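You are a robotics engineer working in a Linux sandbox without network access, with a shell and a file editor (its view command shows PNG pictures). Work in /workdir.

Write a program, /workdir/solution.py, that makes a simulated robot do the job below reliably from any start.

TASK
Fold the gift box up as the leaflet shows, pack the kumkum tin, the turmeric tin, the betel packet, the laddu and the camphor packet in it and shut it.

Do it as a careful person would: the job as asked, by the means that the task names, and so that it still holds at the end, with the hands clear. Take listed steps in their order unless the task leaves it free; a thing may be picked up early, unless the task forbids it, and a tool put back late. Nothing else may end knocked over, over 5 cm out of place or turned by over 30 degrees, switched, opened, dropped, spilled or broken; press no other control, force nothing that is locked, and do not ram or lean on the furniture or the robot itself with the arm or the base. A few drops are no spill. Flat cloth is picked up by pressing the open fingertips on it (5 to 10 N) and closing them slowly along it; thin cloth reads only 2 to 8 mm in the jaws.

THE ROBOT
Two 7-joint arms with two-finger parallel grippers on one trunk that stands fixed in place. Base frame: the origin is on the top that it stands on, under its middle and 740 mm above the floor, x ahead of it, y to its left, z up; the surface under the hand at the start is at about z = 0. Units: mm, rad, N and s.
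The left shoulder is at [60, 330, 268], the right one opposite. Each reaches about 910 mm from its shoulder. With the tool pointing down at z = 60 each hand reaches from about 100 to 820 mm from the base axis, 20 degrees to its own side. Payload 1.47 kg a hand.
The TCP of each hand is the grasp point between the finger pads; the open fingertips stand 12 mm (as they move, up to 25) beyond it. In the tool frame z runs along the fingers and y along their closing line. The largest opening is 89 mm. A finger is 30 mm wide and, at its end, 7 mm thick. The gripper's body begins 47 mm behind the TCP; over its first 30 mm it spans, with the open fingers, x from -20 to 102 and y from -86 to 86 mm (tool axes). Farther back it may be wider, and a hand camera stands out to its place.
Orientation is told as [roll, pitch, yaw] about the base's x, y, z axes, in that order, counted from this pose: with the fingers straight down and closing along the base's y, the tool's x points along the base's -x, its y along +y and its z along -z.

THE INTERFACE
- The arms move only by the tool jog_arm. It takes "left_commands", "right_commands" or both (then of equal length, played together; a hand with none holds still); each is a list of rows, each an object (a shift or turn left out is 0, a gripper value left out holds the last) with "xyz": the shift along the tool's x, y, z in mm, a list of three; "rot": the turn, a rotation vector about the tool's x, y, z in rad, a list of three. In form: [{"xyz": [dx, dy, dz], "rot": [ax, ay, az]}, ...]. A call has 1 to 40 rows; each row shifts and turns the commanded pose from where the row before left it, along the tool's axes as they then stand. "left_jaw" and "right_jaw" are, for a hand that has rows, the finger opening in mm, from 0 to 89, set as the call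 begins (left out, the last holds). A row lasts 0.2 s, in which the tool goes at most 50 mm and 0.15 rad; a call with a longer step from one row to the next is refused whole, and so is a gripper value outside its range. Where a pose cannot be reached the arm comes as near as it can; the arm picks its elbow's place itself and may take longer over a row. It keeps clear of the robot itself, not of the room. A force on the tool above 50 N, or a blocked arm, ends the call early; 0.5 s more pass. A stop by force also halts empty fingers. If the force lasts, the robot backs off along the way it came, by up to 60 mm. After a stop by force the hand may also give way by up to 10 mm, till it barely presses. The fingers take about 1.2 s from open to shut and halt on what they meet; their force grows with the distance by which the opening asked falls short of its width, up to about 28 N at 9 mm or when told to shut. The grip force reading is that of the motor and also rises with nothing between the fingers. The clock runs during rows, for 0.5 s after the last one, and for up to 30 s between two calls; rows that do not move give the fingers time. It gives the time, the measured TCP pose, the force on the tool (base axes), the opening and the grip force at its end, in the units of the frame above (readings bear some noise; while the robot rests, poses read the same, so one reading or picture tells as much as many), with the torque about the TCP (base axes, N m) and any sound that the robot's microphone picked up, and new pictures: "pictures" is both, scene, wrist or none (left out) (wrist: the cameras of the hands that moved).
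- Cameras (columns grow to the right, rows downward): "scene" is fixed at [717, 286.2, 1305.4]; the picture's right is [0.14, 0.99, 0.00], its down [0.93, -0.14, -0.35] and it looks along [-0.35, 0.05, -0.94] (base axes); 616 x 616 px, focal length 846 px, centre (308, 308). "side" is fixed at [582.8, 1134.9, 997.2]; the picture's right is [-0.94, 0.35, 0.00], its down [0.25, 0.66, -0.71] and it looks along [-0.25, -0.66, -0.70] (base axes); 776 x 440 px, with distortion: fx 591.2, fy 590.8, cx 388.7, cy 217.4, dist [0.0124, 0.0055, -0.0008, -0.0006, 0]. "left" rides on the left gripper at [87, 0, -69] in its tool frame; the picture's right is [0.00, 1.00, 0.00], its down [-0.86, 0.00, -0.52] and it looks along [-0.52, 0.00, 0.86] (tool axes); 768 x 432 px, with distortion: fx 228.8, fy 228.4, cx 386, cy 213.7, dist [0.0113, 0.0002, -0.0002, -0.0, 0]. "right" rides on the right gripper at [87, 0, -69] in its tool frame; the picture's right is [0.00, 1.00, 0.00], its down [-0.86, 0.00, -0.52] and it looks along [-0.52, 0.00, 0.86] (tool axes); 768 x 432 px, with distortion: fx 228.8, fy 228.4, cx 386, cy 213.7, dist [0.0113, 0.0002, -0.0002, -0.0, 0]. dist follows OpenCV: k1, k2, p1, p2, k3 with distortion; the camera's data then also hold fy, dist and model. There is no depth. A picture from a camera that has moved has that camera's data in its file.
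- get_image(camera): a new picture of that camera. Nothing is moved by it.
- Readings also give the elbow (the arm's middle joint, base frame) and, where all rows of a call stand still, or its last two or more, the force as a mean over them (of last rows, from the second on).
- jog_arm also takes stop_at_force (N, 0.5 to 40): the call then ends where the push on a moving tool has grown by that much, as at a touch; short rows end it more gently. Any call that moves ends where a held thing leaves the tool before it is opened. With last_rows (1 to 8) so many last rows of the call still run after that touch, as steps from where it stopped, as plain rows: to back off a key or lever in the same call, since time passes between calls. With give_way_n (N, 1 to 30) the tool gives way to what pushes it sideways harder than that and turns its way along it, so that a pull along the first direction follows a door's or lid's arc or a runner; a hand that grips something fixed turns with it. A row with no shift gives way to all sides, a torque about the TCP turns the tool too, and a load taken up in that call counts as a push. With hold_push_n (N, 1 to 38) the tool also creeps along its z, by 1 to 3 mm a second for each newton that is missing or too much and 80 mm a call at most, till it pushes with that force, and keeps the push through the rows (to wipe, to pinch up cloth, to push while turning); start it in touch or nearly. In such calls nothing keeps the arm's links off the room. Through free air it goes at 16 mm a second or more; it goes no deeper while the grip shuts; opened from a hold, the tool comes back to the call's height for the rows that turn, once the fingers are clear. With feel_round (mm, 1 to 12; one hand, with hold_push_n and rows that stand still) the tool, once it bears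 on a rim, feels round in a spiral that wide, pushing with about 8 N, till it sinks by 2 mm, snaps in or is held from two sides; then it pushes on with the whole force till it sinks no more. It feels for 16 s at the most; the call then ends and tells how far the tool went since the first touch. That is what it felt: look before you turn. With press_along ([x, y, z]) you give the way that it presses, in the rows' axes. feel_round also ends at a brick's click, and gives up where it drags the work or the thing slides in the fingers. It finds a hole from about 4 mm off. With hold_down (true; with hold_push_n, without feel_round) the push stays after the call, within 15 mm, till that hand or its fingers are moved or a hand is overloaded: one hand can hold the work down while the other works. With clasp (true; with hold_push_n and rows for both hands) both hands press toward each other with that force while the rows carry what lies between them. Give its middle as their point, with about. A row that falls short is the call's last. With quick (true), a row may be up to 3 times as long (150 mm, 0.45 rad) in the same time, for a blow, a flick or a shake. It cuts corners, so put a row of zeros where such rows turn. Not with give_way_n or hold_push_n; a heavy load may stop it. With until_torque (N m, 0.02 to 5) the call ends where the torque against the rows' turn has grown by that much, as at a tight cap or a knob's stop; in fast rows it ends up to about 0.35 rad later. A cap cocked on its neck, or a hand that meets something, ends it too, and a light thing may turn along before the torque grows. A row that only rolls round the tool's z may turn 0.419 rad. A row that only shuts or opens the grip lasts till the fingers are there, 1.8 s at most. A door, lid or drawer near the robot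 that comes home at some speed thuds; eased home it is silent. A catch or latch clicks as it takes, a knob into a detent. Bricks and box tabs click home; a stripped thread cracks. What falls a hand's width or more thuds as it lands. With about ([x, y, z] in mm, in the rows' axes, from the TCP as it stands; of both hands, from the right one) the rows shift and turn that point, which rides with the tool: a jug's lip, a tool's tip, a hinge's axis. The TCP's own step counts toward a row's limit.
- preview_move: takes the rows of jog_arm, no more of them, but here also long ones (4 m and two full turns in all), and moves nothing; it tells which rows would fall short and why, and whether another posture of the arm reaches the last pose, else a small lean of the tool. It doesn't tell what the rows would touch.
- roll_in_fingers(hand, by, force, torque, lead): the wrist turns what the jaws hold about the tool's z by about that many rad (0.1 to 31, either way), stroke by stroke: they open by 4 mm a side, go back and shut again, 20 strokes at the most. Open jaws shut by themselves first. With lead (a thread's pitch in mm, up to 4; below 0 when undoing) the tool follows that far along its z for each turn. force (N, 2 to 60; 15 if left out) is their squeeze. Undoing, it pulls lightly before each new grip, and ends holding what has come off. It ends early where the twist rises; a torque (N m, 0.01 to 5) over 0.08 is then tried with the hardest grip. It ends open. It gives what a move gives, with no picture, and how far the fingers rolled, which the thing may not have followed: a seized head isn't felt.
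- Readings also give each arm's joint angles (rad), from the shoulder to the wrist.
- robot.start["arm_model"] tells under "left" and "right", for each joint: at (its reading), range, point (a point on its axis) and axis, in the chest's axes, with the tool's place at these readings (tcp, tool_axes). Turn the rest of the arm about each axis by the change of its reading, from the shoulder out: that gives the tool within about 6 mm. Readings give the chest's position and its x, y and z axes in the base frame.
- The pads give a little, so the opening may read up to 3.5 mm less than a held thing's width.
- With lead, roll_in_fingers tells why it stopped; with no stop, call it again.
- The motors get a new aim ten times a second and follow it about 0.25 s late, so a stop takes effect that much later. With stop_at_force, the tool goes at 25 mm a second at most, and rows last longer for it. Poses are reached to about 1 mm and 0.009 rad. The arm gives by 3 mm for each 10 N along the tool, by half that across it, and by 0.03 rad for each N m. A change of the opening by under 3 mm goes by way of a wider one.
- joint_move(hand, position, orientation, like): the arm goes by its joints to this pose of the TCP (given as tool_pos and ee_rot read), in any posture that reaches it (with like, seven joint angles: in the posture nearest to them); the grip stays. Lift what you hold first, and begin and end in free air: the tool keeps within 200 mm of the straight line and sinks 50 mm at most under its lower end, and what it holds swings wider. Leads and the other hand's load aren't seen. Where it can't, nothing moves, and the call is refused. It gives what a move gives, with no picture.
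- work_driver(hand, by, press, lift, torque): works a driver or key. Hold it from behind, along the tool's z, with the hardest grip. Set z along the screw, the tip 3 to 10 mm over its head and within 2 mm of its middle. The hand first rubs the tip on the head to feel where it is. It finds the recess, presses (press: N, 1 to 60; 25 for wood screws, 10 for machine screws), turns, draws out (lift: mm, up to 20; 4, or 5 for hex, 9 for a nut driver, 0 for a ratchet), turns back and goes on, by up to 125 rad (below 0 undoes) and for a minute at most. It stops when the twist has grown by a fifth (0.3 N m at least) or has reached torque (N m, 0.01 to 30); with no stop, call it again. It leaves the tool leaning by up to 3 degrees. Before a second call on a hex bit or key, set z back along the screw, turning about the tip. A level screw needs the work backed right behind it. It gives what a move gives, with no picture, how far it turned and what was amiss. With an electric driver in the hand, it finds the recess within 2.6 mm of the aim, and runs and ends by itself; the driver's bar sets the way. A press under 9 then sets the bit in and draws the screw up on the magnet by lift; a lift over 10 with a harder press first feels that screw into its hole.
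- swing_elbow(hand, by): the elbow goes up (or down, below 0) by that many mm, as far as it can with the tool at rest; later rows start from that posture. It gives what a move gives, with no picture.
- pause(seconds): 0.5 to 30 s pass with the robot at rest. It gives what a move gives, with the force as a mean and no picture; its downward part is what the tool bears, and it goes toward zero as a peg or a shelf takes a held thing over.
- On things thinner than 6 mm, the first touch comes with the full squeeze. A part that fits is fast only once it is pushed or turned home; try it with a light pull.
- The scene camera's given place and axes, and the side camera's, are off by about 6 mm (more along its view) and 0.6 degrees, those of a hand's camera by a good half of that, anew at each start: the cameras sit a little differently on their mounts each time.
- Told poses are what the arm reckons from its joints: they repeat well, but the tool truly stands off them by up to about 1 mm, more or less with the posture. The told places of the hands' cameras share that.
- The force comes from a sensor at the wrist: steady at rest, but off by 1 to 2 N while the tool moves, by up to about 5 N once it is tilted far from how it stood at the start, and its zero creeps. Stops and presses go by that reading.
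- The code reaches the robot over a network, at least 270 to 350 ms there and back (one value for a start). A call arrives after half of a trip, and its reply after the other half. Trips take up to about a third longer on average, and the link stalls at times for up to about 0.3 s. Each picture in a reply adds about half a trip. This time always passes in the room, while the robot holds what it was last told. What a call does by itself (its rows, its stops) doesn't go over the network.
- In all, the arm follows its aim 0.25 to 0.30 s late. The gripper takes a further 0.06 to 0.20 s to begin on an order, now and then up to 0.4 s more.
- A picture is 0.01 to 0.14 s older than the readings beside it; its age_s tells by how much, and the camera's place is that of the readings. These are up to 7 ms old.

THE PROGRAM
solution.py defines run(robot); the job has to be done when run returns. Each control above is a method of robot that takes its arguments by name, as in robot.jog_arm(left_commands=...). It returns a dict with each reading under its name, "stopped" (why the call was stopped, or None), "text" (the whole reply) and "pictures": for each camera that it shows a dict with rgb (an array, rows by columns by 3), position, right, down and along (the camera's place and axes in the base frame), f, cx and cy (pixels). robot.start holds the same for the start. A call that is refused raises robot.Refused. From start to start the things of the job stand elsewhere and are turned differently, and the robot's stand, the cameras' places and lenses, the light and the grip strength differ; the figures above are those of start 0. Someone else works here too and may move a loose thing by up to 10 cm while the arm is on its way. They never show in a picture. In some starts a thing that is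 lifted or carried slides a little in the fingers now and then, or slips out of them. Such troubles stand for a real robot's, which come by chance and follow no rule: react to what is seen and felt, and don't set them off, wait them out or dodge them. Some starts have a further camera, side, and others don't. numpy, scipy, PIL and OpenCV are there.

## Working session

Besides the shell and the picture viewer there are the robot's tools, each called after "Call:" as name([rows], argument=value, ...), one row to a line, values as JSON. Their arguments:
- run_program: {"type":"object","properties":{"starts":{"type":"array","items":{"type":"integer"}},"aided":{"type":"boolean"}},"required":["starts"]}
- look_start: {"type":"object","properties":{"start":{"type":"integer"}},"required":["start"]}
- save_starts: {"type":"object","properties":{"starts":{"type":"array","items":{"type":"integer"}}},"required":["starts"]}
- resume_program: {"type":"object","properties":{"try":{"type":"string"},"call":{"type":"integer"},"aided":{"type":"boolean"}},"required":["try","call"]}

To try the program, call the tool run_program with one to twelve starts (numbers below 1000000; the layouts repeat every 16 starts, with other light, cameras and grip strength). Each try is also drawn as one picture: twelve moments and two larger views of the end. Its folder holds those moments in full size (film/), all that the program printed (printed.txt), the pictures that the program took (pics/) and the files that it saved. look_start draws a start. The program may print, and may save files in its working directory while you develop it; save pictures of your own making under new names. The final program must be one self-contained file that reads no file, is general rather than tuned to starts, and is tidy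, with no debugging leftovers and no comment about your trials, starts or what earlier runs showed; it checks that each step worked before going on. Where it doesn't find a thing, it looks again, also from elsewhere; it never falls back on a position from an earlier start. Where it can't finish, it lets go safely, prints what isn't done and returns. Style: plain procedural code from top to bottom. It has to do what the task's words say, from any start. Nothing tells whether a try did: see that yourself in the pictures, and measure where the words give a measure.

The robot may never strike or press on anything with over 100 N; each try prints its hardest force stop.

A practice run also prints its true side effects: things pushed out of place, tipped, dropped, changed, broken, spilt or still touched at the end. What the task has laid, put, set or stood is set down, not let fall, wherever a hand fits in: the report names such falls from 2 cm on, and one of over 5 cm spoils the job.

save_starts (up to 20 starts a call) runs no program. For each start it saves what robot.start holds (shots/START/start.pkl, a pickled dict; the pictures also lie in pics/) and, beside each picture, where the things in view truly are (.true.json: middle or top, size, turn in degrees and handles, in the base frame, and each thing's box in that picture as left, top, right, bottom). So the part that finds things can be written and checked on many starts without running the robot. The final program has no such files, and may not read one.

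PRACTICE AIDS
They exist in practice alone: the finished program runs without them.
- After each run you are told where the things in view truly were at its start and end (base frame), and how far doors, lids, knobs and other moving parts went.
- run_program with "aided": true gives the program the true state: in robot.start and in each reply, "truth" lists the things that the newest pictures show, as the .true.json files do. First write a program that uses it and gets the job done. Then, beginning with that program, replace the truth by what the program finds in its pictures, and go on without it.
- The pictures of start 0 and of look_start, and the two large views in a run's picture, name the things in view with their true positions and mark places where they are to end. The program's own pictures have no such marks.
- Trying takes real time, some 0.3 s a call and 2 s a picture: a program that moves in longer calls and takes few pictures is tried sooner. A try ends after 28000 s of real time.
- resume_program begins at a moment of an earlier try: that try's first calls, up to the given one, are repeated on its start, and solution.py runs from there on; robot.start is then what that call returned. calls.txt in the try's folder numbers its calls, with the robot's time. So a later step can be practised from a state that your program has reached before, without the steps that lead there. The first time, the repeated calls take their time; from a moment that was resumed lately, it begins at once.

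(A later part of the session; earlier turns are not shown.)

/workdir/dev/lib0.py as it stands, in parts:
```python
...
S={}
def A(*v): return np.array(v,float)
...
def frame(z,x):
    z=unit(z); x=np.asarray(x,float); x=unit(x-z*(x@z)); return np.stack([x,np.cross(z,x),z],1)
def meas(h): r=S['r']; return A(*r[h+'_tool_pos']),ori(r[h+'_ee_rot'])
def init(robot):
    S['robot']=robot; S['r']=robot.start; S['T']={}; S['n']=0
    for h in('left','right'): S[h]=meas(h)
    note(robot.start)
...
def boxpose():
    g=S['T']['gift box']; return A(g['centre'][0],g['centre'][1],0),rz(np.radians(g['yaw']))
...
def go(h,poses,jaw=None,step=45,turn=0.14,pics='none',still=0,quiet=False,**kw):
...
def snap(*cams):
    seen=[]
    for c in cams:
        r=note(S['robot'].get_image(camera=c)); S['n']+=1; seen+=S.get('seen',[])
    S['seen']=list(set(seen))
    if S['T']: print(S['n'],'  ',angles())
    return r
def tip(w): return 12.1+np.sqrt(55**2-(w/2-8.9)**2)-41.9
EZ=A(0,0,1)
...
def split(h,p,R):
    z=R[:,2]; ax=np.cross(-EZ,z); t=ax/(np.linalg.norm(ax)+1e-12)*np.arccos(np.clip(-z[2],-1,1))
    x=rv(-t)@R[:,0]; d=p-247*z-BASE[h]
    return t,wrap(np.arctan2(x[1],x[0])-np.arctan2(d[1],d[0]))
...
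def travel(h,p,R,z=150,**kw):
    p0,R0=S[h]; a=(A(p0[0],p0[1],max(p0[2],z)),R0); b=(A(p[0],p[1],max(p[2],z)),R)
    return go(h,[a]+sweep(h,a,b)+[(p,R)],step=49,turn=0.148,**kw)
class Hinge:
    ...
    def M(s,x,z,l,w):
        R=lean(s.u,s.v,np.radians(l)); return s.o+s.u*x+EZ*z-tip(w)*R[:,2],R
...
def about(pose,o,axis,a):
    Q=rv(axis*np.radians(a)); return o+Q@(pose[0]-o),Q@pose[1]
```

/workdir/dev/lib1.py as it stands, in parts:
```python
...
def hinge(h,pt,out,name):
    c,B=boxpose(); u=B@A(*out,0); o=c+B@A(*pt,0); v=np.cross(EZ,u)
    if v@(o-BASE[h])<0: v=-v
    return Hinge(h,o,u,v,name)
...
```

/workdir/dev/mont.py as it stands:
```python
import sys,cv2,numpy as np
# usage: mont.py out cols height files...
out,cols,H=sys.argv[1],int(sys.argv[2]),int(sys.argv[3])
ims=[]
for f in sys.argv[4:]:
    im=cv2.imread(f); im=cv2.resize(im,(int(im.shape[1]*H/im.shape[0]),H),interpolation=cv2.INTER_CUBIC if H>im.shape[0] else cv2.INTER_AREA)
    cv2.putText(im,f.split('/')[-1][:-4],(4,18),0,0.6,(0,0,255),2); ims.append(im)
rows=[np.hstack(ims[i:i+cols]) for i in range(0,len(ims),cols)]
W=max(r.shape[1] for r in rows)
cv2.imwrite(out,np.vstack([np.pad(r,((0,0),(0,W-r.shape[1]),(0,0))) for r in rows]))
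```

View /tmp/m.png

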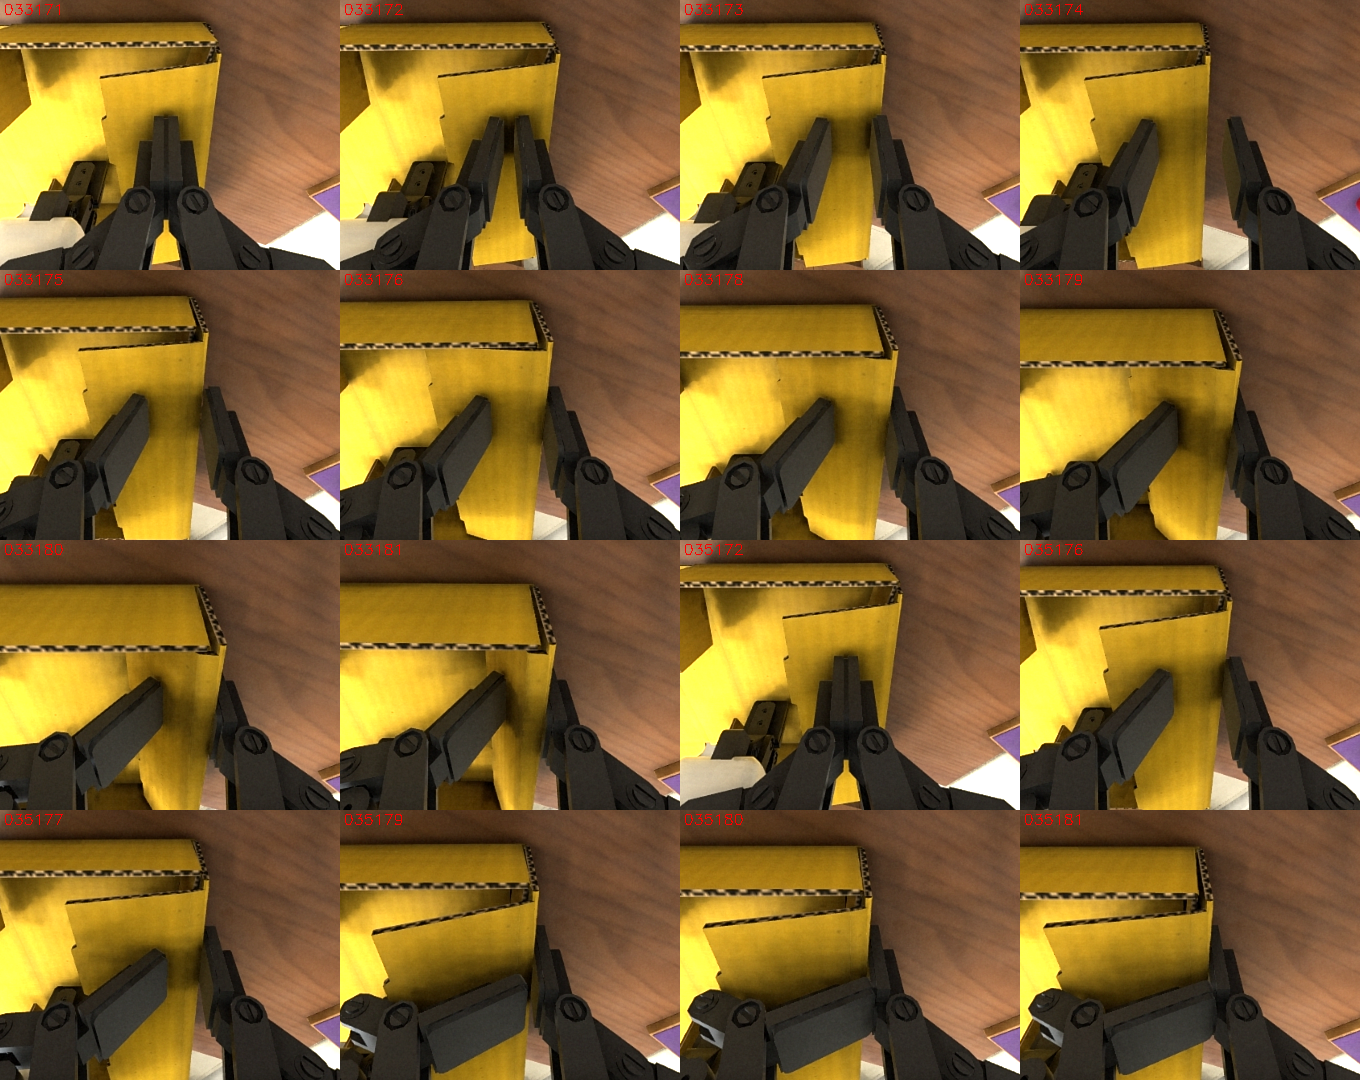

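```bash
cd /workdir; cat >> dev/lib1.py <<'E'
def hold2(h,pt,cam,N=24,w=89,ln=0):
    c,B=boxpose(); d=B@A(*cam,0); l=np.radians(ln); R=frame(-EZ*np.cos(l)-d*np.sin(l),d); p=c+B@A(*pt,3)-tip(w)*R[:,2]+EZ*15*np.sin(l)
    travel(h,p+EZ*6,R,jaw=w,quiet=True,z=140)
    go(h,[(p-EZ*8,R)],step=1,stop_at_force=3)
    go(h,[],still=12,hold_push_n=N,hold_down=True,press_along=(R.T@-EZ).tolist())
def front3(h,xw=57,L=109,th0=24):
    c,B=boxpose(); u=B@A(0,-1,0); H=Hinge(h,c+B@A(xw,-64,0),u,B@A(np.sign(xw),0,0),'front wall,wall top,inner wall,left front ear,right front ear,left side,right side')
    R=frame(-EZ,u)
    def K(x,z): return H.o+u*x+EZ*(z+24.4),R
    def do(t,poses,**kw):
        kw.setdefault('pics','wrist'); r=go(h,poses,quiet=True,**kw); m,M=meas(h); k=m+24.4*M[:,2]-H.o; F=A(*r[h+'_contact_force']); g=S['T']['gift box']
        print(S['n'],t,'tip %.1f %.1f'%(k@u,k[2]),'err',m-S[h][0],'F %.1f %.1f'%(F@u,F[2]),(r['stopped'] or '')[14:60],g['centre'],g['yaw'],[S['T'].get('gift box '+q,{}).get('now') for q in H.name.split(',')],[l for l in r['text'].split('\n') if 'sound' in l or 'heard' in l or 'click' in l])
    travel(h,*K(L+15+8,22),jaw=0,quiet=True,z=140)
    def Q(d):
        t=np.radians(d); return K(15+L*np.cos(t)+1.5*np.sin(t),1.5+L*np.sin(t)-24+8*(d-24)/66)
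    do('at',[Q(th0)],step=2,stop_at_force=2)
    do('th90',[Q(d) for d in np.arange(30,91,5)])
    def T(d,r=39):
        t=np.radians(d); return K(15-7*(d-90)/90+r*np.cos(t)+1.5*np.sin(t),52.5+3.5*np.sin(t)+r*np.sin(t)-1.5*np.cos(t))
    for a,b in ((90,140),(140,180)):
        do('top%d'%b,[T(d) for d in np.arange(a+10,b+1,10)])
    def U(d,r=30):
        t=np.radians(d); return K(-15-7-r*np.cos(t)-1.5*np.sin(t),52.5-r*np.sin(t)+1.5*np.cos(t))
    do('slide',[U(0)],step=6)
    for a,b in ((0,30),(30,60),(60,80),(80,90),(90,100)):
        do('in%d'%b,[U(d) for d in np.arange(a+10,b+1,10)],still=2*(b>80))
    do('off',[K(-40,25),K(-40,110)],step=20)
E
cat > dev/e26.py <<'E'
def run(robot):
    init(robot); snap('right')
    hold2('right',(-10,42),(0,1),ln=10)
    front3('left',50)
    print(S['r']['right_contact_force'])
    snap('scene','right')
E
cat dev/lib0.py dev/lib1.py dev/e26.py > solution.py
```

```text
(no output)
```

Call:
resume_program(try="032_start6", call=119, aided=true)

```text
start 6: the program ran to its end; ended at 344 s after 18 calls; force stops 1, the hardest at 54 N; side effects: gift box back is still touched; gift box left back ear is still touched; picture: runs/036_start6/film.png
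truly, at the start (base frame, mm): gift box middle [587.0, 462.0, 2.0], turned -127.0 degrees; kumkum tin middle [439.0, 122.0, 19.0], turned 19.0 degrees; gift box inside top [588.0, 461.0, 3.0], turned -127.0 degrees; turmeric tin middle [507.0, 169.0, 19.0], turned 23.0 degrees; betel packet middle [360.0, 256.0, 19.0], turned 31.0 degrees; laddu middle [435.0, 211.0, 24.0], turned 27.0 degrees; camphor packet middle [434.0, 302.0, 19.0], turned 35.0 degrees; gift box right front ear middle [439.0, 415.0, 2.0], turned to -0.0 degrees (shut 90.0, open 0.0); gift box inner wall middle [470.0, 551.0, 2.0], turned to -0.0 degrees (shut 90.0, open 0.0); gift box wall top middle [492.0, 534.0, 2.0], turned to -0.0 degrees (shut 90.0, open 0.0); gift box front wall middle [515.0, 516.0, 2.0], turned to -0.0 degrees (shut 90.0, open 0.0); gift box right side middle [510.0, 361.0, 2.0], turned to 0.0 degrees (shut 90.0, open 0.0); gift box left front ear middle [592.0, 618.0, 2.0], turned to -0.0 degrees (shut 90.0, open 0.0); gift box leaflet middle [459.0, 803.0, 133.0], turned 36.0 degrees; purple felt board middle [435.0, 211.0, 5.0], turned 29.0 degrees; gift box right back ear middle [582.0, 307.0, 2.0], turned to 0.0 degrees (shut 90.0, open 0.0)
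truly, at the end (base frame, mm): gift box middle [304.0, -80.0, 2.0], turned 164.0 degrees; kumkum tin middle [442.0, 126.0, 19.0], turned 20.0 degrees; gift box inside top [304.0, -81.0, 3.0], turned 164.0 degrees; turmeric tin middle [509.0, 174.0, 19.0], turned 24.0 degrees; betel packet middle [361.0, 259.0, 19.0], turned 32.0 degrees; laddu middle [437.0, 215.0, 24.0], turned 28.0 degrees; camphor packet middle [434.0, 306.0, 19.0], turned 36.0 degrees; gift box back wall middle [279.0, -166.0, 2.0], turned to 0.0 degrees (shut 90.0, open 0.0); gift box left back ear middle [359.0, -170.0, 29.0], turned to 66.6 degrees (shut 90.0, open 0.0); gift box right back ear middle [213.0, -121.0, 30.0], turned to 80.8 degrees (shut 90.0, open 0.0); gift box inner wall middle [325.0, -8.0, 64.0], turned to 33.4 degrees (shut 90.0, open 0.0); gift box left side middle [404.0, -108.0, 27.0], turned to 84.9 degrees (shut 90.0, open 0.0); gift box right front ear middle [250.0, 2.0, 30.0], turned to 85.3 degrees (shut 90.0, open 0.0); gift box right side middle [204.0, -51.0, 27.0], turned to 84.7 degrees (shut 90.0, open 0.0); gift box lid middle [256.0, -247.0, 5.0], turned to 3.7 degrees (shut 90.0, open 0.0); gift box wall top middle [330.0, 11.0, 45.0], turned to 54.5 degrees (shut 90.0, open 0.0)
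truly, parts that move: gift box right front ear turns from 90 (shut) to 0 (open) degrees: -0 at the start, -0 to 106.5 on the way, 85.3 at the end; gift box inner wall turns from 90 (shut) to 0 (open) degrees: -0 at the start, -0 to 62.9 on the way, 33.4 at the end; gift box wall top turns from 90 (shut) to 0 (open) degrees: -0 at the start, -0 to 97.2 on the way, 54.5 at the end; gift box front wall turns from 90 (shut) to 0 (open) degrees: -0 at the start, -0 to 92 on the way, 88.8 at the end; gift box right side turns from 90 (shut) to 0 (open) degrees: 0 at the start, 0 to 90 on the way, 84.7 at the end; gift box left front ear turns from 90 (shut) to 0 (open) degrees: -0 at the start, -0 to 85.6 on the way, 85.6 at the end; gift box right back ear turns from 90 (shut) to 0 (open) degrees: 0 at the start, 0 to 84.8 on the way, 80.8 at the end; gift box left side turns from 90 (shut) to 0 (open) degrees: 84.9 at the start, 83.9 to 90 on the way, 84.9 at the end
1    box [301.0, -90.0, 2.0] yaw 165.0 tilt 0 | bw=-0 fw=24 iw=1 lbe=80 lfe=86 ls=85 rbe=85 rfe=84 wt=1
3 right t 308.7 err [0.6 0.3 8.5] rerr 0.003 pos [ 299.8 -134.9   18. ] F [0.3, -0.4, 1.1] w 88.9 stop stopped in row 7 (right hand): the force on the to []
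4 right t 312.0 err [ 0.8  0.  -1.3] rerr 0.004 pos [ 300.6 -134.9   16.7] F [-5.3, -2.9, 26.4] w 89.3 stop  []
6 at tip 115.9 22.2 err [0. 0. 0.] F 0.2 0.3  9 (left hand): the force on the tool changed  [302.0, -89.0, 1.0] 165.0 [24.0, 1.3, 0.8, 85.6, 83.6, 84.9, 84.4] []
7 th90 tip 17.4 94.2 err [ 0.1  0.8 -0.3] F 1.7 -0.6  [302.0, -89.0, 2.0] 165.0 [84.1, 6.6, 5.7, 85.6, 88.6, 84.4, 83.2] []
8 top140 tip -15.7 81.6 err [1.4 1.8 0.6] F 4.5 1.8  [302.0, -90.0, 2.0] 165.0 [92.0, 34.6, 13.0, 85.6, 105.5, 83.9, 82.8] []
9 top180 tip -29.8 58.3 err [1.7 1.  4.3] F 4.0 7.0  [302.0, -90.0, 1.0] 165.0 [91.9, 55.6, 30.9, 85.6, 104.6, 83.9, 83.0] []
10 slide tip -42.3 56.5 err [4.4 8.5 2.5] F 18.2 10.1  [302.0, -90.0, 2.0] 166.0 [91.9, 59.6, 29.1, 85.6, 106.4, 84.0, 84.0] []
11 in30 tip -43.3 54.9 err [ 3.2  4.1 16.1] F 15.1 38.7  [302.0, -91.0, 1.0] 166.0 [91.8, 59.8, 30.9, 85.6, 106.5, 84.4, 84.4] []
12 in60 tip -45.0 55.4 err [0. 0. 0.] F 1.2 4.3  3 (left hand): the force on the tool passed i [302.0, -91.0, 2.0] 166.0 [90.8, 56.5, 37.1, 85.6, 95.5, 84.9, 84.8] []
13 in80 tip -31.9 24.4 err [ 0.5 -3.4  1.2] F -3.4 3.8  [302.0, -88.0, 2.0] 166.0 [88.8, 97.2, 61.5, 85.6, 89.5, 90.0, 90.0] []
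14 in90 tip -26.9 23.0 err [-0.3 -3.3  0.5] F -4.4 3.6  [303.0, -84.0, 2.0] 165.0 [88.8, 96.8, 62.6, 85.6, 89.5, 90.0, 90.0] []
15 in100 tip -21.4 22.8 err [-0.9 -2.8  0.1] F -3.6 1.5  [304.0, -79.0, 2.0] 164.0 [88.8, 96.6, 62.9, 85.6, 89.5, 90.0, 90.0] []
16 off tip -38.8 107.8 err [ 0.6  1.2 -2.2] F 0.4 0.0  [304.0, -79.0, 2.0] 164.0 [88.8, 54.5, 33.4, 85.6, 85.3, 84.9, 84.7] []
[1.0, 1.3, 3.8]
18    box [304.0, -80.0, 2.0] yaw 164.0 tilt 0 | bw=0 iw=33 lbe=67 ls=85 l=4 rbe=81 rfe=85 rs=85 wt=54
```

```bash
cd /workdir; python3 dev/mont.py /tmp/m.png 2 432 $(ls runs/036_start6/pics/*_left.png | sed -n '3,8p')
```

```text
(no output)
```

View /tmp/m.png

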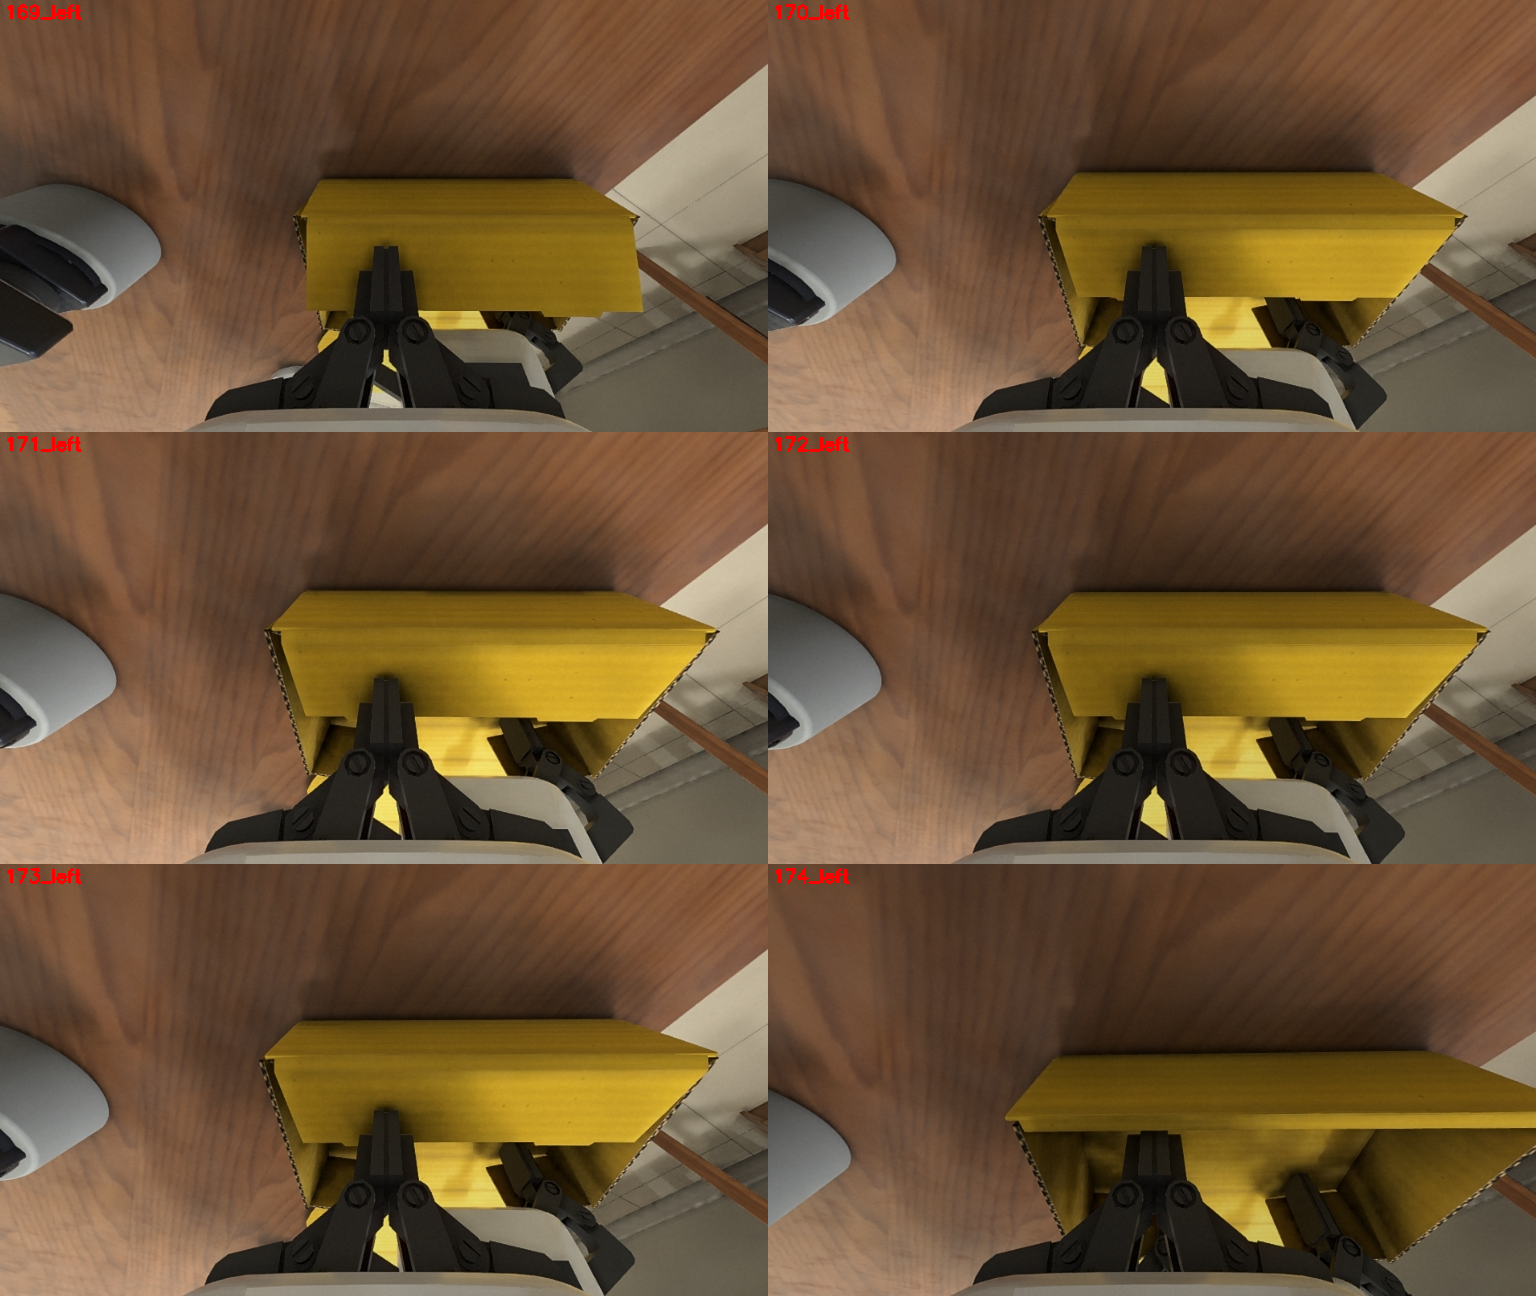

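View /workdir/runs/036_start6/film.png

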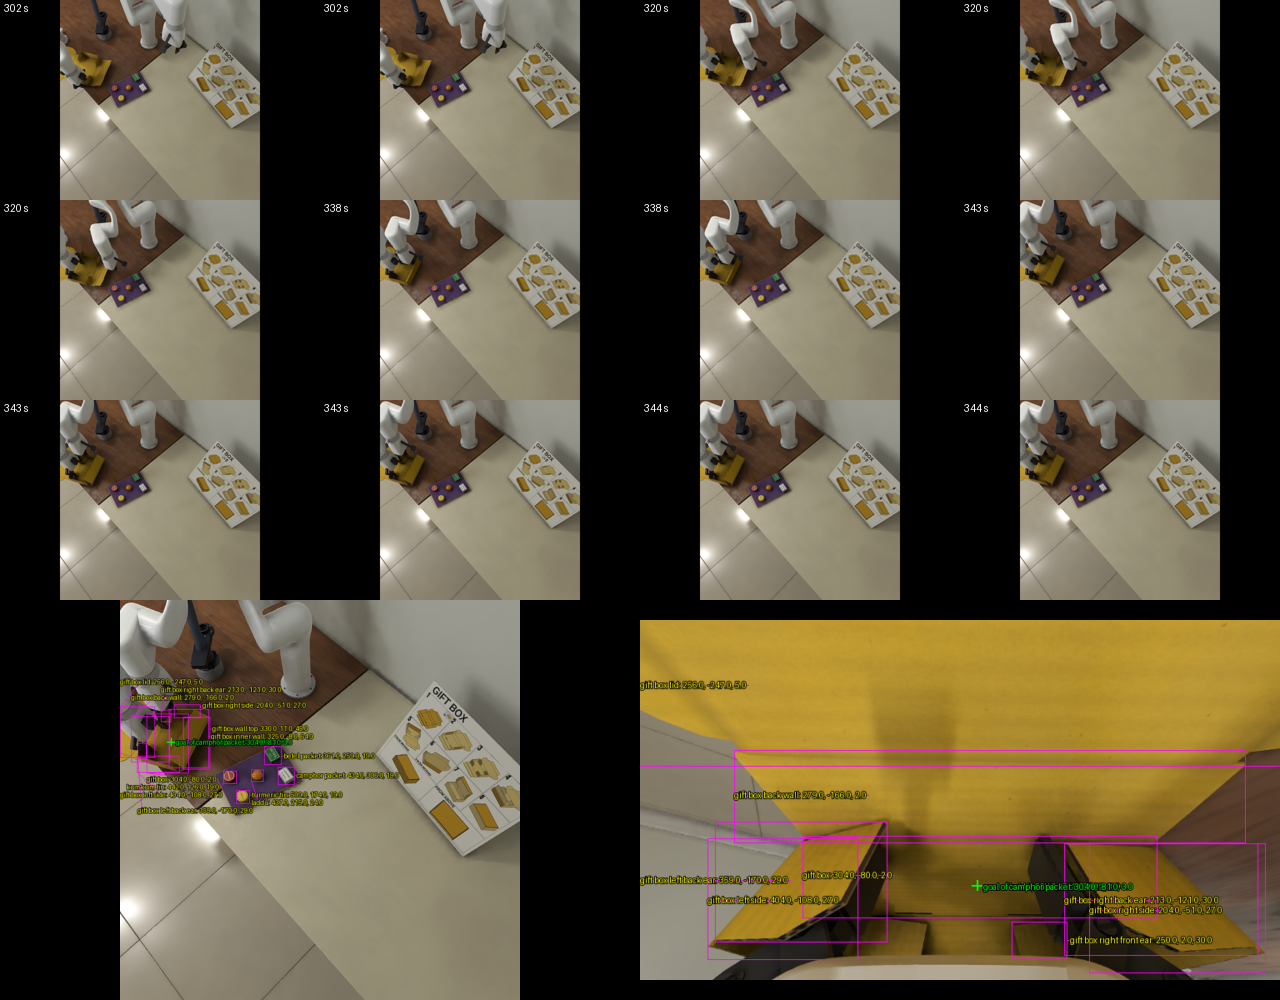

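```bash
cd /workdir; cat >> dev/lib1.py <<'E'
def front4(h,xw=60,L=109,th0=24):
    c,B=boxpose(); u=B@A(0,-1,0); H=Hinge(h,c+B@A(xw,-64,0),u,B@A(np.sign(xw),0,0),'front wall,wall top,inner wall,left front ear,right front ear,left side,right side')
    def K(x,z,l=0,side=1):
        p,R=H.M(x,z,l,0); l=np.radians(l); return p+side*7*(np.cos(l)*u+np.sin(l)*EZ),R
    def do(t,poses,**kw):
        kw.setdefault('pics','wrist'); r=go(h,poses,quiet=True,**kw); m,M=meas(h); k=m+24.4*M[:,2]-H.o; F=A(*r[h+'_contact_force']); g=S['T']['gift box']
        print(S['n'],t,'tip %.1f %.1f'%(k@u,k[2]),'err',m-S[h][0],'F %.1f %.1f'%(F@u,F[2]),(r['stopped'] or '')[14:60],g['centre'],g['yaw'],[S['T'].get('gift box '+q,{}).get('now') for q in H.name.split(',')],[l for l in r['text'].split('\n') if 'sound' in l or 'heard' in l or 'click' in l])
    travel(h,*K(L+12,22),jaw=0,quiet=True,z=140)
    def Q(d):
        t=np.radians(d); return K(L*np.cos(t)+1.5*np.sin(t),1.5+L*np.sin(t)-24+12*(d-24)/66)
    do('at',[Q(th0)],step=2,stop_at_force=2)
    do('th90',[Q(d) for d in np.arange(30,91,5)])
    def T(d,r=43):
        t=np.radians(d); return K(-7*(d-90)/90+r*np.cos(t)+1.5*np.sin(t),52.5+3.5*np.sin(t)+r*np.sin(t)-1.5*np.cos(t))
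    for a,b in ((90,140),(140,180)):
        do('top%d'%b,[T(d) for d in np.arange(a+10,b+1,10)])
    def U(d):
        r=np.interp(d,[0,30,90],[28,25,26]); t=np.radians(d); return K(-7-r*np.cos(t)-1.5*np.sin(t),52.5-r*np.sin(t)+1.5*np.cos(t),np.interp(d,[30,80],[0,12]),-1)
    for a,b in ((0,30),(30,60)):
        do('in%d'%b,[U(d) for d in np.arange(a+10,b+1,10)])
    return do,U,K
E
cat > dev/e27.py <<'E'
def run(robot):
    init(robot); snap('right')
    hold2('right',(-35,35),(0,1),w=44,N=28)
    do,U,K=front4('left',60)
    for d in (70,80,90,100,110):
        do('in%d'%d,[U(d)],still=1)
    do('off',[K(-35,30),K(-40,110)],step=20)
    print(S['r']['right_contact_force'])
    snap('scene','right')
E
cat dev/lib0.py dev/lib1.py dev/e27.py > solution.py
```

```text
(no output)
```

Call:
resume_program(try="032_start6", call=119, aided=true)

```text
start 6: the program ran to its end; ended at 345 s after 19 calls; force stops 0; side effects: gift box is still touched; picture: runs/037_start6/film.png
truly, at the start (base frame, mm): gift box middle [587.0, 462.0, 2.0], turned -127.0 degrees; kumkum tin middle [439.0, 122.0, 19.0], turned 19.0 degrees; gift box inside top [588.0, 461.0, 3.0], turned -127.0 degrees; turmeric tin middle [507.0, 169.0, 19.0], turned 23.0 degrees; betel packet middle [360.0, 256.0, 19.0], turned 31.0 degrees; laddu middle [435.0, 211.0, 24.0], turned 27.0 degrees; camphor packet middle [434.0, 302.0, 19.0], turned 35.0 degrees; gift box right front ear middle [439.0, 415.0, 2.0], turned to -0.0 degrees (shut 90.0, open 0.0); gift box inner wall middle [470.0, 551.0, 2.0], turned to -0.0 degrees (shut 90.0, open 0.0); gift box wall top middle [492.0, 534.0, 2.0], turned to -0.0 degrees (shut 90.0, open 0.0); gift box front wall middle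 [515.0, 516.0, 2.0], turned to -0.0 degrees (shut 90.0, open 0.0); gift box right side middle [510.0, 361.0, 2.0], turned to 0.0 degrees (shut 90.0, open 0.0); gift box left front ear middle [592.0, 618.0, 2.0], turned to -0.0 degrees (shut 90.0, open 0.0); gift box leaflet middle [459.0, 803.0, 133.0], turned 36.0 degrees; purple felt board middle [435.0, 211.0, 5.0], turned 29.0 degrees; gift box right back ear middle [582.0, 307.0, 2.0], turned to 0.0 degrees (shut 90.0, open 0.0)
truly, at the end (base frame, mm): gift box middle [306.0, -83.0, 1.0], turned 164.0 degrees; kumkum tin middle [442.0, 126.0, 19.0], turned 20.0 degrees; gift box inside top [305.0, -85.0, 3.0], turned 164.0 degrees; turmeric tin middle [509.0, 174.0, 19.0], turned 24.0 degrees; betel packet middle [361.0, 259.0, 19.0], turned 32.0 degrees; laddu middle [437.0, 215.0, 24.0], turned 28.0 degrees; camphor packet middle [434.0, 306.0, 19.0], turned 36.0 degrees; gift box left back ear middle [360.0, -167.0, 29.0], turned to 79.9 degrees (shut 90.0, open 0.0); gift box back wall middle [281.0, -169.0, 1.0], turned to 0.2 degrees (shut 90.0, open 0.0); gift box left side middle [405.0, -112.0, 27.0], turned to 84.9 degrees (shut 90.0, open 0.0); gift box left front ear middle [395.0, -44.0, 30.0], turned to 86.2 degrees (shut 90.0, open 0.0); gift box inner wall middle [327.0, -8.0, 65.0], turned to 57.3 degrees (shut 90.0, open 0.0); gift box right front ear middle [251.0, -2.0, 30.0], turned to 85.3 degrees (shut 90.0, open 0.0); gift box right back ear middle [215.0, -123.0, 29.0], turned to 84.7 degrees (shut 90.0, open 0.0); gift box right side middle [206.0, -54.0, 27.0], turned to 84.7 degrees (shut 90.0, open 0.0); gift box front wall middle [328.0, -6.0, 22.0], turned to 51.3 degrees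 (shut 90.0, open 0.0)
truly, parts that move: gift box right front ear turns from 90 (shut) to 0 (open) degrees: -0 at the start, -0 to 105.1 on the way, 85.3 at the end; gift box inner wall turns from 90 (shut) to 0 (open) degrees: -0 at the start, -0 to 104.1 on the way, 57.3 at the end; gift box wall top turns from 90 (shut) to 0 (open) degrees: -0 at the start, -0 to 56.6 on the way, 55.4 at the end; gift box front wall turns from 90 (shut) to 0 (open) degrees: -0 at the start, -0 to 92 on the way, 51.3 at the end; gift box right side turns from 90 (shut) to 0 (open) degrees: 0 at the start, 0 to 86.9 on the way, 84.7 at the end; gift box left front ear turns from 90 (shut) to 0 (open) degrees: -0 at the start, -0 to 108.5 on the way, 86.2 at the end; gift box right back ear turns from 90 (shut) to 0 (open) degrees: 0 at the start, 0 to 84.8 on the way, 84.7 at the end; gift box left side turns from 90 (shut) to 0 (open) degrees: 84.9 at the start, 83.8 to 86.9 on the way, 84.9 at the end
1    box [301.0, -90.0, 2.0] yaw 165.0 tilt 0 | bw=-0 fw=24 iw=1 lbe=80 lfe=86 ls=85 rbe=85 rfe=84 wt=1
3 right t 309.0 err [ 0.7 -0.4  8.4] rerr 0.005 pos [ 326.4 -133.3   27. ] F [0.1, -0.2, 1.1] w 44.1 stop stopped in row 9 (right hand): the force on the to []
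4 right t 312.4 err [ 1.5  0.2 -1.4] rerr 0.006 pos [ 327.9 -133.1   25.6] F [-4.6, -8.3, 26.8] w 46.4 stop  []
6 at tip 114.1 22.0 err [0. 0. 0.] F 0.8 0.1  10 (left hand): the force on the tool changed [302.0, -88.0, 1.0] 165.0 [23.9, 1.3, 0.8, 85.6, 83.6, 84.8, 84.4] []
7 th90 tip 8.8 99.0 err [0.6 0.1 0.4] F 1.5 0.1  [303.0, -88.0, 1.0] 165.0 [88.3, 5.7, 5.0, 89.3, 89.3, 84.3, 84.4] []
8 top140 tip -27.9 84.5 err [1.  0.7 0.9] F 4.3 1.3  [303.0, -88.0, 1.0] 165.0 [92.0, 32.9, 13.5, 107.7, 105.1, 83.9, 82.8] []
9 top180 tip -44.0 58.5 err [ 1.2 -1.3  4.4] F 4.0 7.0  [303.0, -88.0, 1.0] 165.0 [91.9, 54.3, 32.9, 108.5, 104.3, 83.8, 82.9] []
10 in30 tip -42.5 51.7 err [ 0.2 -6.1 10.3] F -0.5 17.5  [303.0, -88.0, 1.0] 165.0 [91.6, 42.1, 57.4, 108.5, 102.1, 83.9, 83.4] []
11 in60 tip -32.0 33.9 err [ 0.4 -3.9  3.5] F -1.5 3.4  [303.0, -88.0, 1.0] 165.0 [87.1, 56.5, 79.6, 108.5, 89.2, 86.6, 86.2] []
12 in70 tip -29.5 31.0 err [-0.  -5.4  3.2] F -4.2 2.2  [303.0, -88.0, 1.0] 165.0 [87.5, 56.6, 85.3, 108.5, 89.3, 86.5, 86.3] []
13 in80 tip -26.3 29.5 err [ 0.1 -6.4  3.6] F -6.6 1.9  [303.0, -87.0, 1.0] 165.0 [88.0, 56.0, 91.5, 108.5, 89.3, 86.6, 86.5] []
14 in90 tip -23.0 28.7 err [ 0.1 -7.4  3.7] F -8.4 0.8  [304.0, -86.0, 1.0] 165.0 [88.3, 55.6, 96.1, 108.5, 89.3, 86.6, 86.6] []
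15 in100 tip -19.8 28.9 err [-0.4 -8.7  3.8] F -9.9 -0.3  [304.0, -84.0, 1.0] 164.0 [88.6, 55.4, 100.2, 108.5, 89.4, 86.7, 86.7] []
16 in110 tip -16.0 29.8 err [-0.5 -9.3  3.8] F -11.7 -1.4  [305.0, -83.0, 1.0] 164.0 [88.8, 55.4, 104.1, 108.5, 89.4, 86.9, 86.9] []
17 off tip -33.5 110.4 err [ 0.1 -0.6  0.3] F 0.3 -0.1  [305.0, -83.0, 1.0] 164.0 [51.3, 55.4, 57.3, 86.2, 85.3, 84.9, 84.7] []
[-3.6, 3.6, 28.8]
19    box [306.0, -83.0, 1.0] yaw 164.0 tilt 0 | bw=0 fw=51 iw=57 lbe=80 lfe=86 ls=85 rbe=85 rfe=85 rs=85
```

```bash
cd /workdir; cat >> dev/lib1.py <<'E'
def flatten(h,pt,out,name,L=51.4,top=158,e=12,ln=44,g=11):
    H=hinge(h,pt,out,name); ax=np.cross(H.u,EZ); r=L-e
    travel(h,*H.M(3,r+1.5,0,3),jaw=36,quiet=True,z=120)
    p0=H.M(0,r+1.5,0,3)
    H.do('pinch',[p0],jaw=0,still=2,pics='none')
    H.do('over',[about(p0,H.o+1.5*EZ,ax,l) for l in np.linspace(0,ln,7)],turn=0.145)
    def U(d):
        t=np.radians(d); l=np.radians(ln); x=r*np.cos(t)+1.5*np.sin(t); z=1.5+r*np.sin(t)-1.5*np.cos(t)
        return H.M(x-g/2*np.cos(l),z-g/2*np.sin(l),ln,g)
    H.do('loose',[U(90+ln)],jaw=g,still=2)
    H.do('push',[U(d) for d in np.linspace(90+ln,top,5)],still=15)
    H.do('back',[U(d) for d in np.linspace(top,90+ln,3)]+[about(H.M(0,r+1.5,0,g),H.o+1.5*EZ,ax,l) for l in np.linspace(ln,0,7)],turn=0.145,pics='none')
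    H.do('open',[],jaw=30,still=1,pics='none')
    H.do('up',[H.M(0,110,0,3)])
E
cat > dev/e28.py <<'E'
def run(robot):
    init(robot); snap('right')
    flatten('right',(101.6,0),(1,0),'right side,right front ear,right back ear')
    flatten('right',(-101.6,0),(-1,0),'left side,left front ear,left back ear')
    snap('scene')
E
cat dev/lib0.py dev/lib1.py dev/e28.py > solution.py
```

```text
(no output)
```

Call:
resume_program(try="031_start6", call=70, aided=true)

```text
start 6: the program ran to its end; ended at 214 s after 18 calls; force stops 0; side effects: none; picture: runs/038_start6/film.png
truly, at the start (base frame, mm): gift box middle [587.0, 462.0, 2.0], turned -127.0 degrees; kumkum tin middle [439.0, 122.0, 19.0], turned 19.0 degrees; gift box inside top [588.0, 461.0, 3.0], turned -127.0 degrees; turmeric tin middle [507.0, 169.0, 19.0], turned 23.0 degrees; betel packet middle [360.0, 256.0, 19.0], turned 31.0 degrees; laddu middle [435.0, 211.0, 24.0], turned 27.0 degrees; camphor packet middle [434.0, 302.0, 19.0], turned 35.0 degrees; gift box right front ear middle [439.0, 415.0, 2.0], turned to -0.0 degrees (shut 90.0, open 0.0); gift box inner wall middle [470.0, 551.0, 2.0], turned to -0.0 degrees (shut 90.0, open 0.0); gift box wall top middle [492.0, 534.0, 2.0], turned to -0.0 degrees (shut 90.0, open 0.0); gift box front wall middle [515.0, 516.0, 2.0], turned to -0.0 degrees (shut 90.0, open 0.0); gift box right side middle [510.0, 361.0, 2.0], turned to 0.0 degrees (shut 90.0, open 0.0); gift box left front ear middle [592.0, 618.0, 2.0], turned to -0.0 degrees (shut 90.0, open 0.0); gift box leaflet middle [459.0, 803.0, 133.0], turned 36.0 degrees; purple felt board middle [435.0, 211.0, 5.0], turned 29.0 degrees; gift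 box right back ear middle [582.0, 307.0, 2.0], turned to 0.0 degrees (shut 90.0, open 0.0)
truly, at the end (base frame, mm): gift box middle [254.0, -21.0, 2.0], turned 144.0 degrees; kumkum tin middle [440.0, 122.0, 19.0], turned 19.0 degrees; gift box inside top [253.0, -23.0, 3.0], turned 144.0 degrees; turmeric tin middle [508.0, 169.0, 19.0], turned 23.0 degrees; betel packet middle [361.0, 256.0, 19.0], turned 32.0 degrees; laddu middle [436.0, 211.0, 24.0], turned 28.0 degrees; camphor packet middle [434.0, 302.0, 19.0], turned 36.0 degrees; gift box left side middle [339.0, -83.0, 27.0], turned to 81.6 degrees (shut 90.0, open 0.0); gift box left front ear middle [395.0, -14.0, 26.0], turned to -9.3 degrees (shut 90.0, open 0.0); gift box left back ear middle [291.0, -158.0, 26.0], turned to -9.6 degrees (shut 90.0, open 0.0); gift box front wall middle [307.0, 51.0, 2.0], turned to 0.4 degrees (shut 90.0, open 0.0); gift box back wall middle [201.0, -94.0, 2.0], turned to -0.0 degrees (shut 90.0, open 0.0); gift box wall top middle [324.0, 75.0, 2.0], turned to 1.2 degrees (shut 90.0, open 0.0); gift box left lid wing middle [243.0, -233.0, 6.0], turned to 0.9 degrees (shut 90.0, open 0.0); gift box inner wall middle [340.0, 97.0, 3.0], turned to 1.2 degrees (shut 90.0, open 0.0); gift box right side middle [169.0, 40.0, 27.0], turned to 83.1 degrees (shut 90.0, open 0.0)
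truly, parts that move: gift box right front ear turns from 90 (shut) to 0 (open) degrees: -0 at the start, -23.9 to -0 on the way, -8.3 at the end; gift box inner wall turns from 90 (shut) to 0 (open) degrees: -0 at the start, -0 to 1.6 on the way, 1.2 at the end; gift box wall top turns from 90 (shut) to 0 (open) degrees: -0 at the start, -0 to 2 on the way, 1.2 at the end; gift box front wall turns from 90 (shut) to 0 (open) degrees: -0 at the start, -0 to 3.2 on the way, 0.4 at the end; gift box right side turns from 90 (shut) to 0 (open) degrees: 0 at the start, 0 to 147 on the way, 83.1 at the end; gift box left front ear turns from 90 (shut) to 0 (open) degrees: -0 at the start, -24.3 to -0 on the way, -9.3 at the end; gift box right back ear turns from 90 (shut) to 0 (open) degrees: 0 at the start, -24.1 to 0 on the way, -8.7 at the end; gift box back wall turns from 90 (shut) to 0 (open) degrees: -0 at the start, -0 to 0.4 on the way, -0 at the end
1    box [256.0, -19.0, 2.0] yaw 144.0 tilt 0 | bw=-0 fw=2 iw=2 ls=84 rbe=-4 rfe=-4 rlw=0 rs=84 wt=2
3 pinch tipmid 0.2 40.7 lean -0.0 w 2.7 gf 25.1 F -0.2 -0.2 M 0.02  [257.0, -18.0, 3.0] 1 [89.7, -4.1, -3.8] []
4 over tipmid -27.1 30.1 lean 44.1 w 2.7 gf 25.1 F -2.2 1.0 M 0.24  [257.0, -19.0, 2.0] 0 [133.4, -4.1, -3.8] []
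5 loose tipmid -30.7 27.2 lean 44.0 w 11.3 gf 0.6 F -1.7 1.9 M 0.23  [258.0, -20.0, 2.0] 0 [132.4, -4.1, -3.8] []
6 push tipmid -38.4 18.2 lean 44.7 w 13.3 gf 5.0 F 0.7 13.4 M 0.50  [258.0, -21.0, 2.0] 0 [147.0, -23.9, -24.1] []
7 back tipmid -0.8 40.9 lean -0.1 w 11.3 gf 0.1 F -0.2 -0.2 M 0.05  [262.0, -25.0, 2.0] 1 [83.1, -8.3, -8.7] []
8 open tipmid -0.6 41.0 lean -0.0 w 30.0 gf 0.0 F -0.3 0.0 M 0.05  [262.0, -25.0, 2.0] 1 [83.1, -8.3, -8.7] []
9 up tipmid 0.1 109.7 lean -0.0 w 30.0 gf 0.0 F -0.4 -0.2 M 0.07  [262.0, -25.0, 2.0] 1 [83.1, -8.3, -8.7] []
11 pinch tipmid -0.1 40.6 lean -0.1 w 3.1 gf 25.0 F -0.4 0.0 M -0.12  [261.0, -25.0, 2.0] 0 [88.6, -7.3, -7.3] []
12 over tipmid -26.6 30.0 lean 43.9 w 2.7 gf 25.4 F -1.8 1.1 M 0.05  [261.0, -25.0, 2.0] 0 [133.1, -7.3, -7.3] []
13 loose tipmid -29.6 27.8 lean 43.9 w 11.3 gf 0.7 F -1.6 2.8 M 0.07  [260.0, -25.0, 2.0] 0 [131.0, -7.3, -7.3] []
14 push tipmid -38.2 18.4 lean 44.5 w 12.9 gf 5.1 F 0.0 13.3 M 0.35  [259.0, -24.0, 2.0] 0 [147.0, -24.3, -24.5] []
15 back tipmid 0.8 41.1 lean -0.1 w 10.9 gf 0.1 F 0.3 -0.2 M -0.05  [254.0, -21.0, 2.0] 0 [81.6, -9.3, -9.6] []
16 open tipmid -0.1 41.2 lean -0.1 w 30.0 gf 0.1 F 0.1 -0.3 M -0.04  [254.0, -21.0, 2.0] 0 [81.6, -9.3, -9.6] []
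17 up tipmid 0.3 110.1 lean -0.1 w 30.0 gf 0.1 F 0.3 -0.3 M -0.06  [254.0, -21.0, 2.0] 0 [81.6, -9.3, -9.6] []
18    box [254.0, -21.0, 2.0] yaw 144.0 tilt 0 | bw=-0 fw=0 iw=1 lbe=-10 lfe=-9 llw=1 ls=82 rs=83 wt=1
```

```bash
cd /workdir; cat > dev/e29.py <<'E'
def ob(h,pt,out,name,holds,top=56,zt=30):
    H=hinge(h,pt,out,name); ax=np.cross(H.u,EZ)
    travel(h,*H.M(3,zt+1,0,3),jaw=36,quiet=True,z=120)
    p0=H.M(0,zt,0,3)
    for t in holds:
        H.do('pinch',[p0],jaw=0,still=2,pics='none')
        H.do('over',[about(p0,H.o+1.5*EZ,ax,l) for l in np.linspace(0,top,8)],turn=0.145)
        if t: S['robot'].pause(seconds=t)
        H.do('back',[about(p0,H.o+1.5*EZ,ax,l) for l in np.linspace(top,0,8)],turn=0.145,pics='none')
        H.do('open %g'%t,[],jaw=36,still=1)
    S['robot'].pause(seconds=8)
    H.do('up',[H.M(0,110,0,3)])
def run(robot):
    init(robot); snap('right')
    ob('right',(101.6,0),(1,0),'right side,right front ear,right back ear',[10,28])
    ob('right',(-101.6,0),(-1,0),'left side,left front ear,left back ear',[0,0,0])
E
cat dev/lib0.py dev/lib1.py dev/e29.py > solution.py
```

```text
(no output)
```

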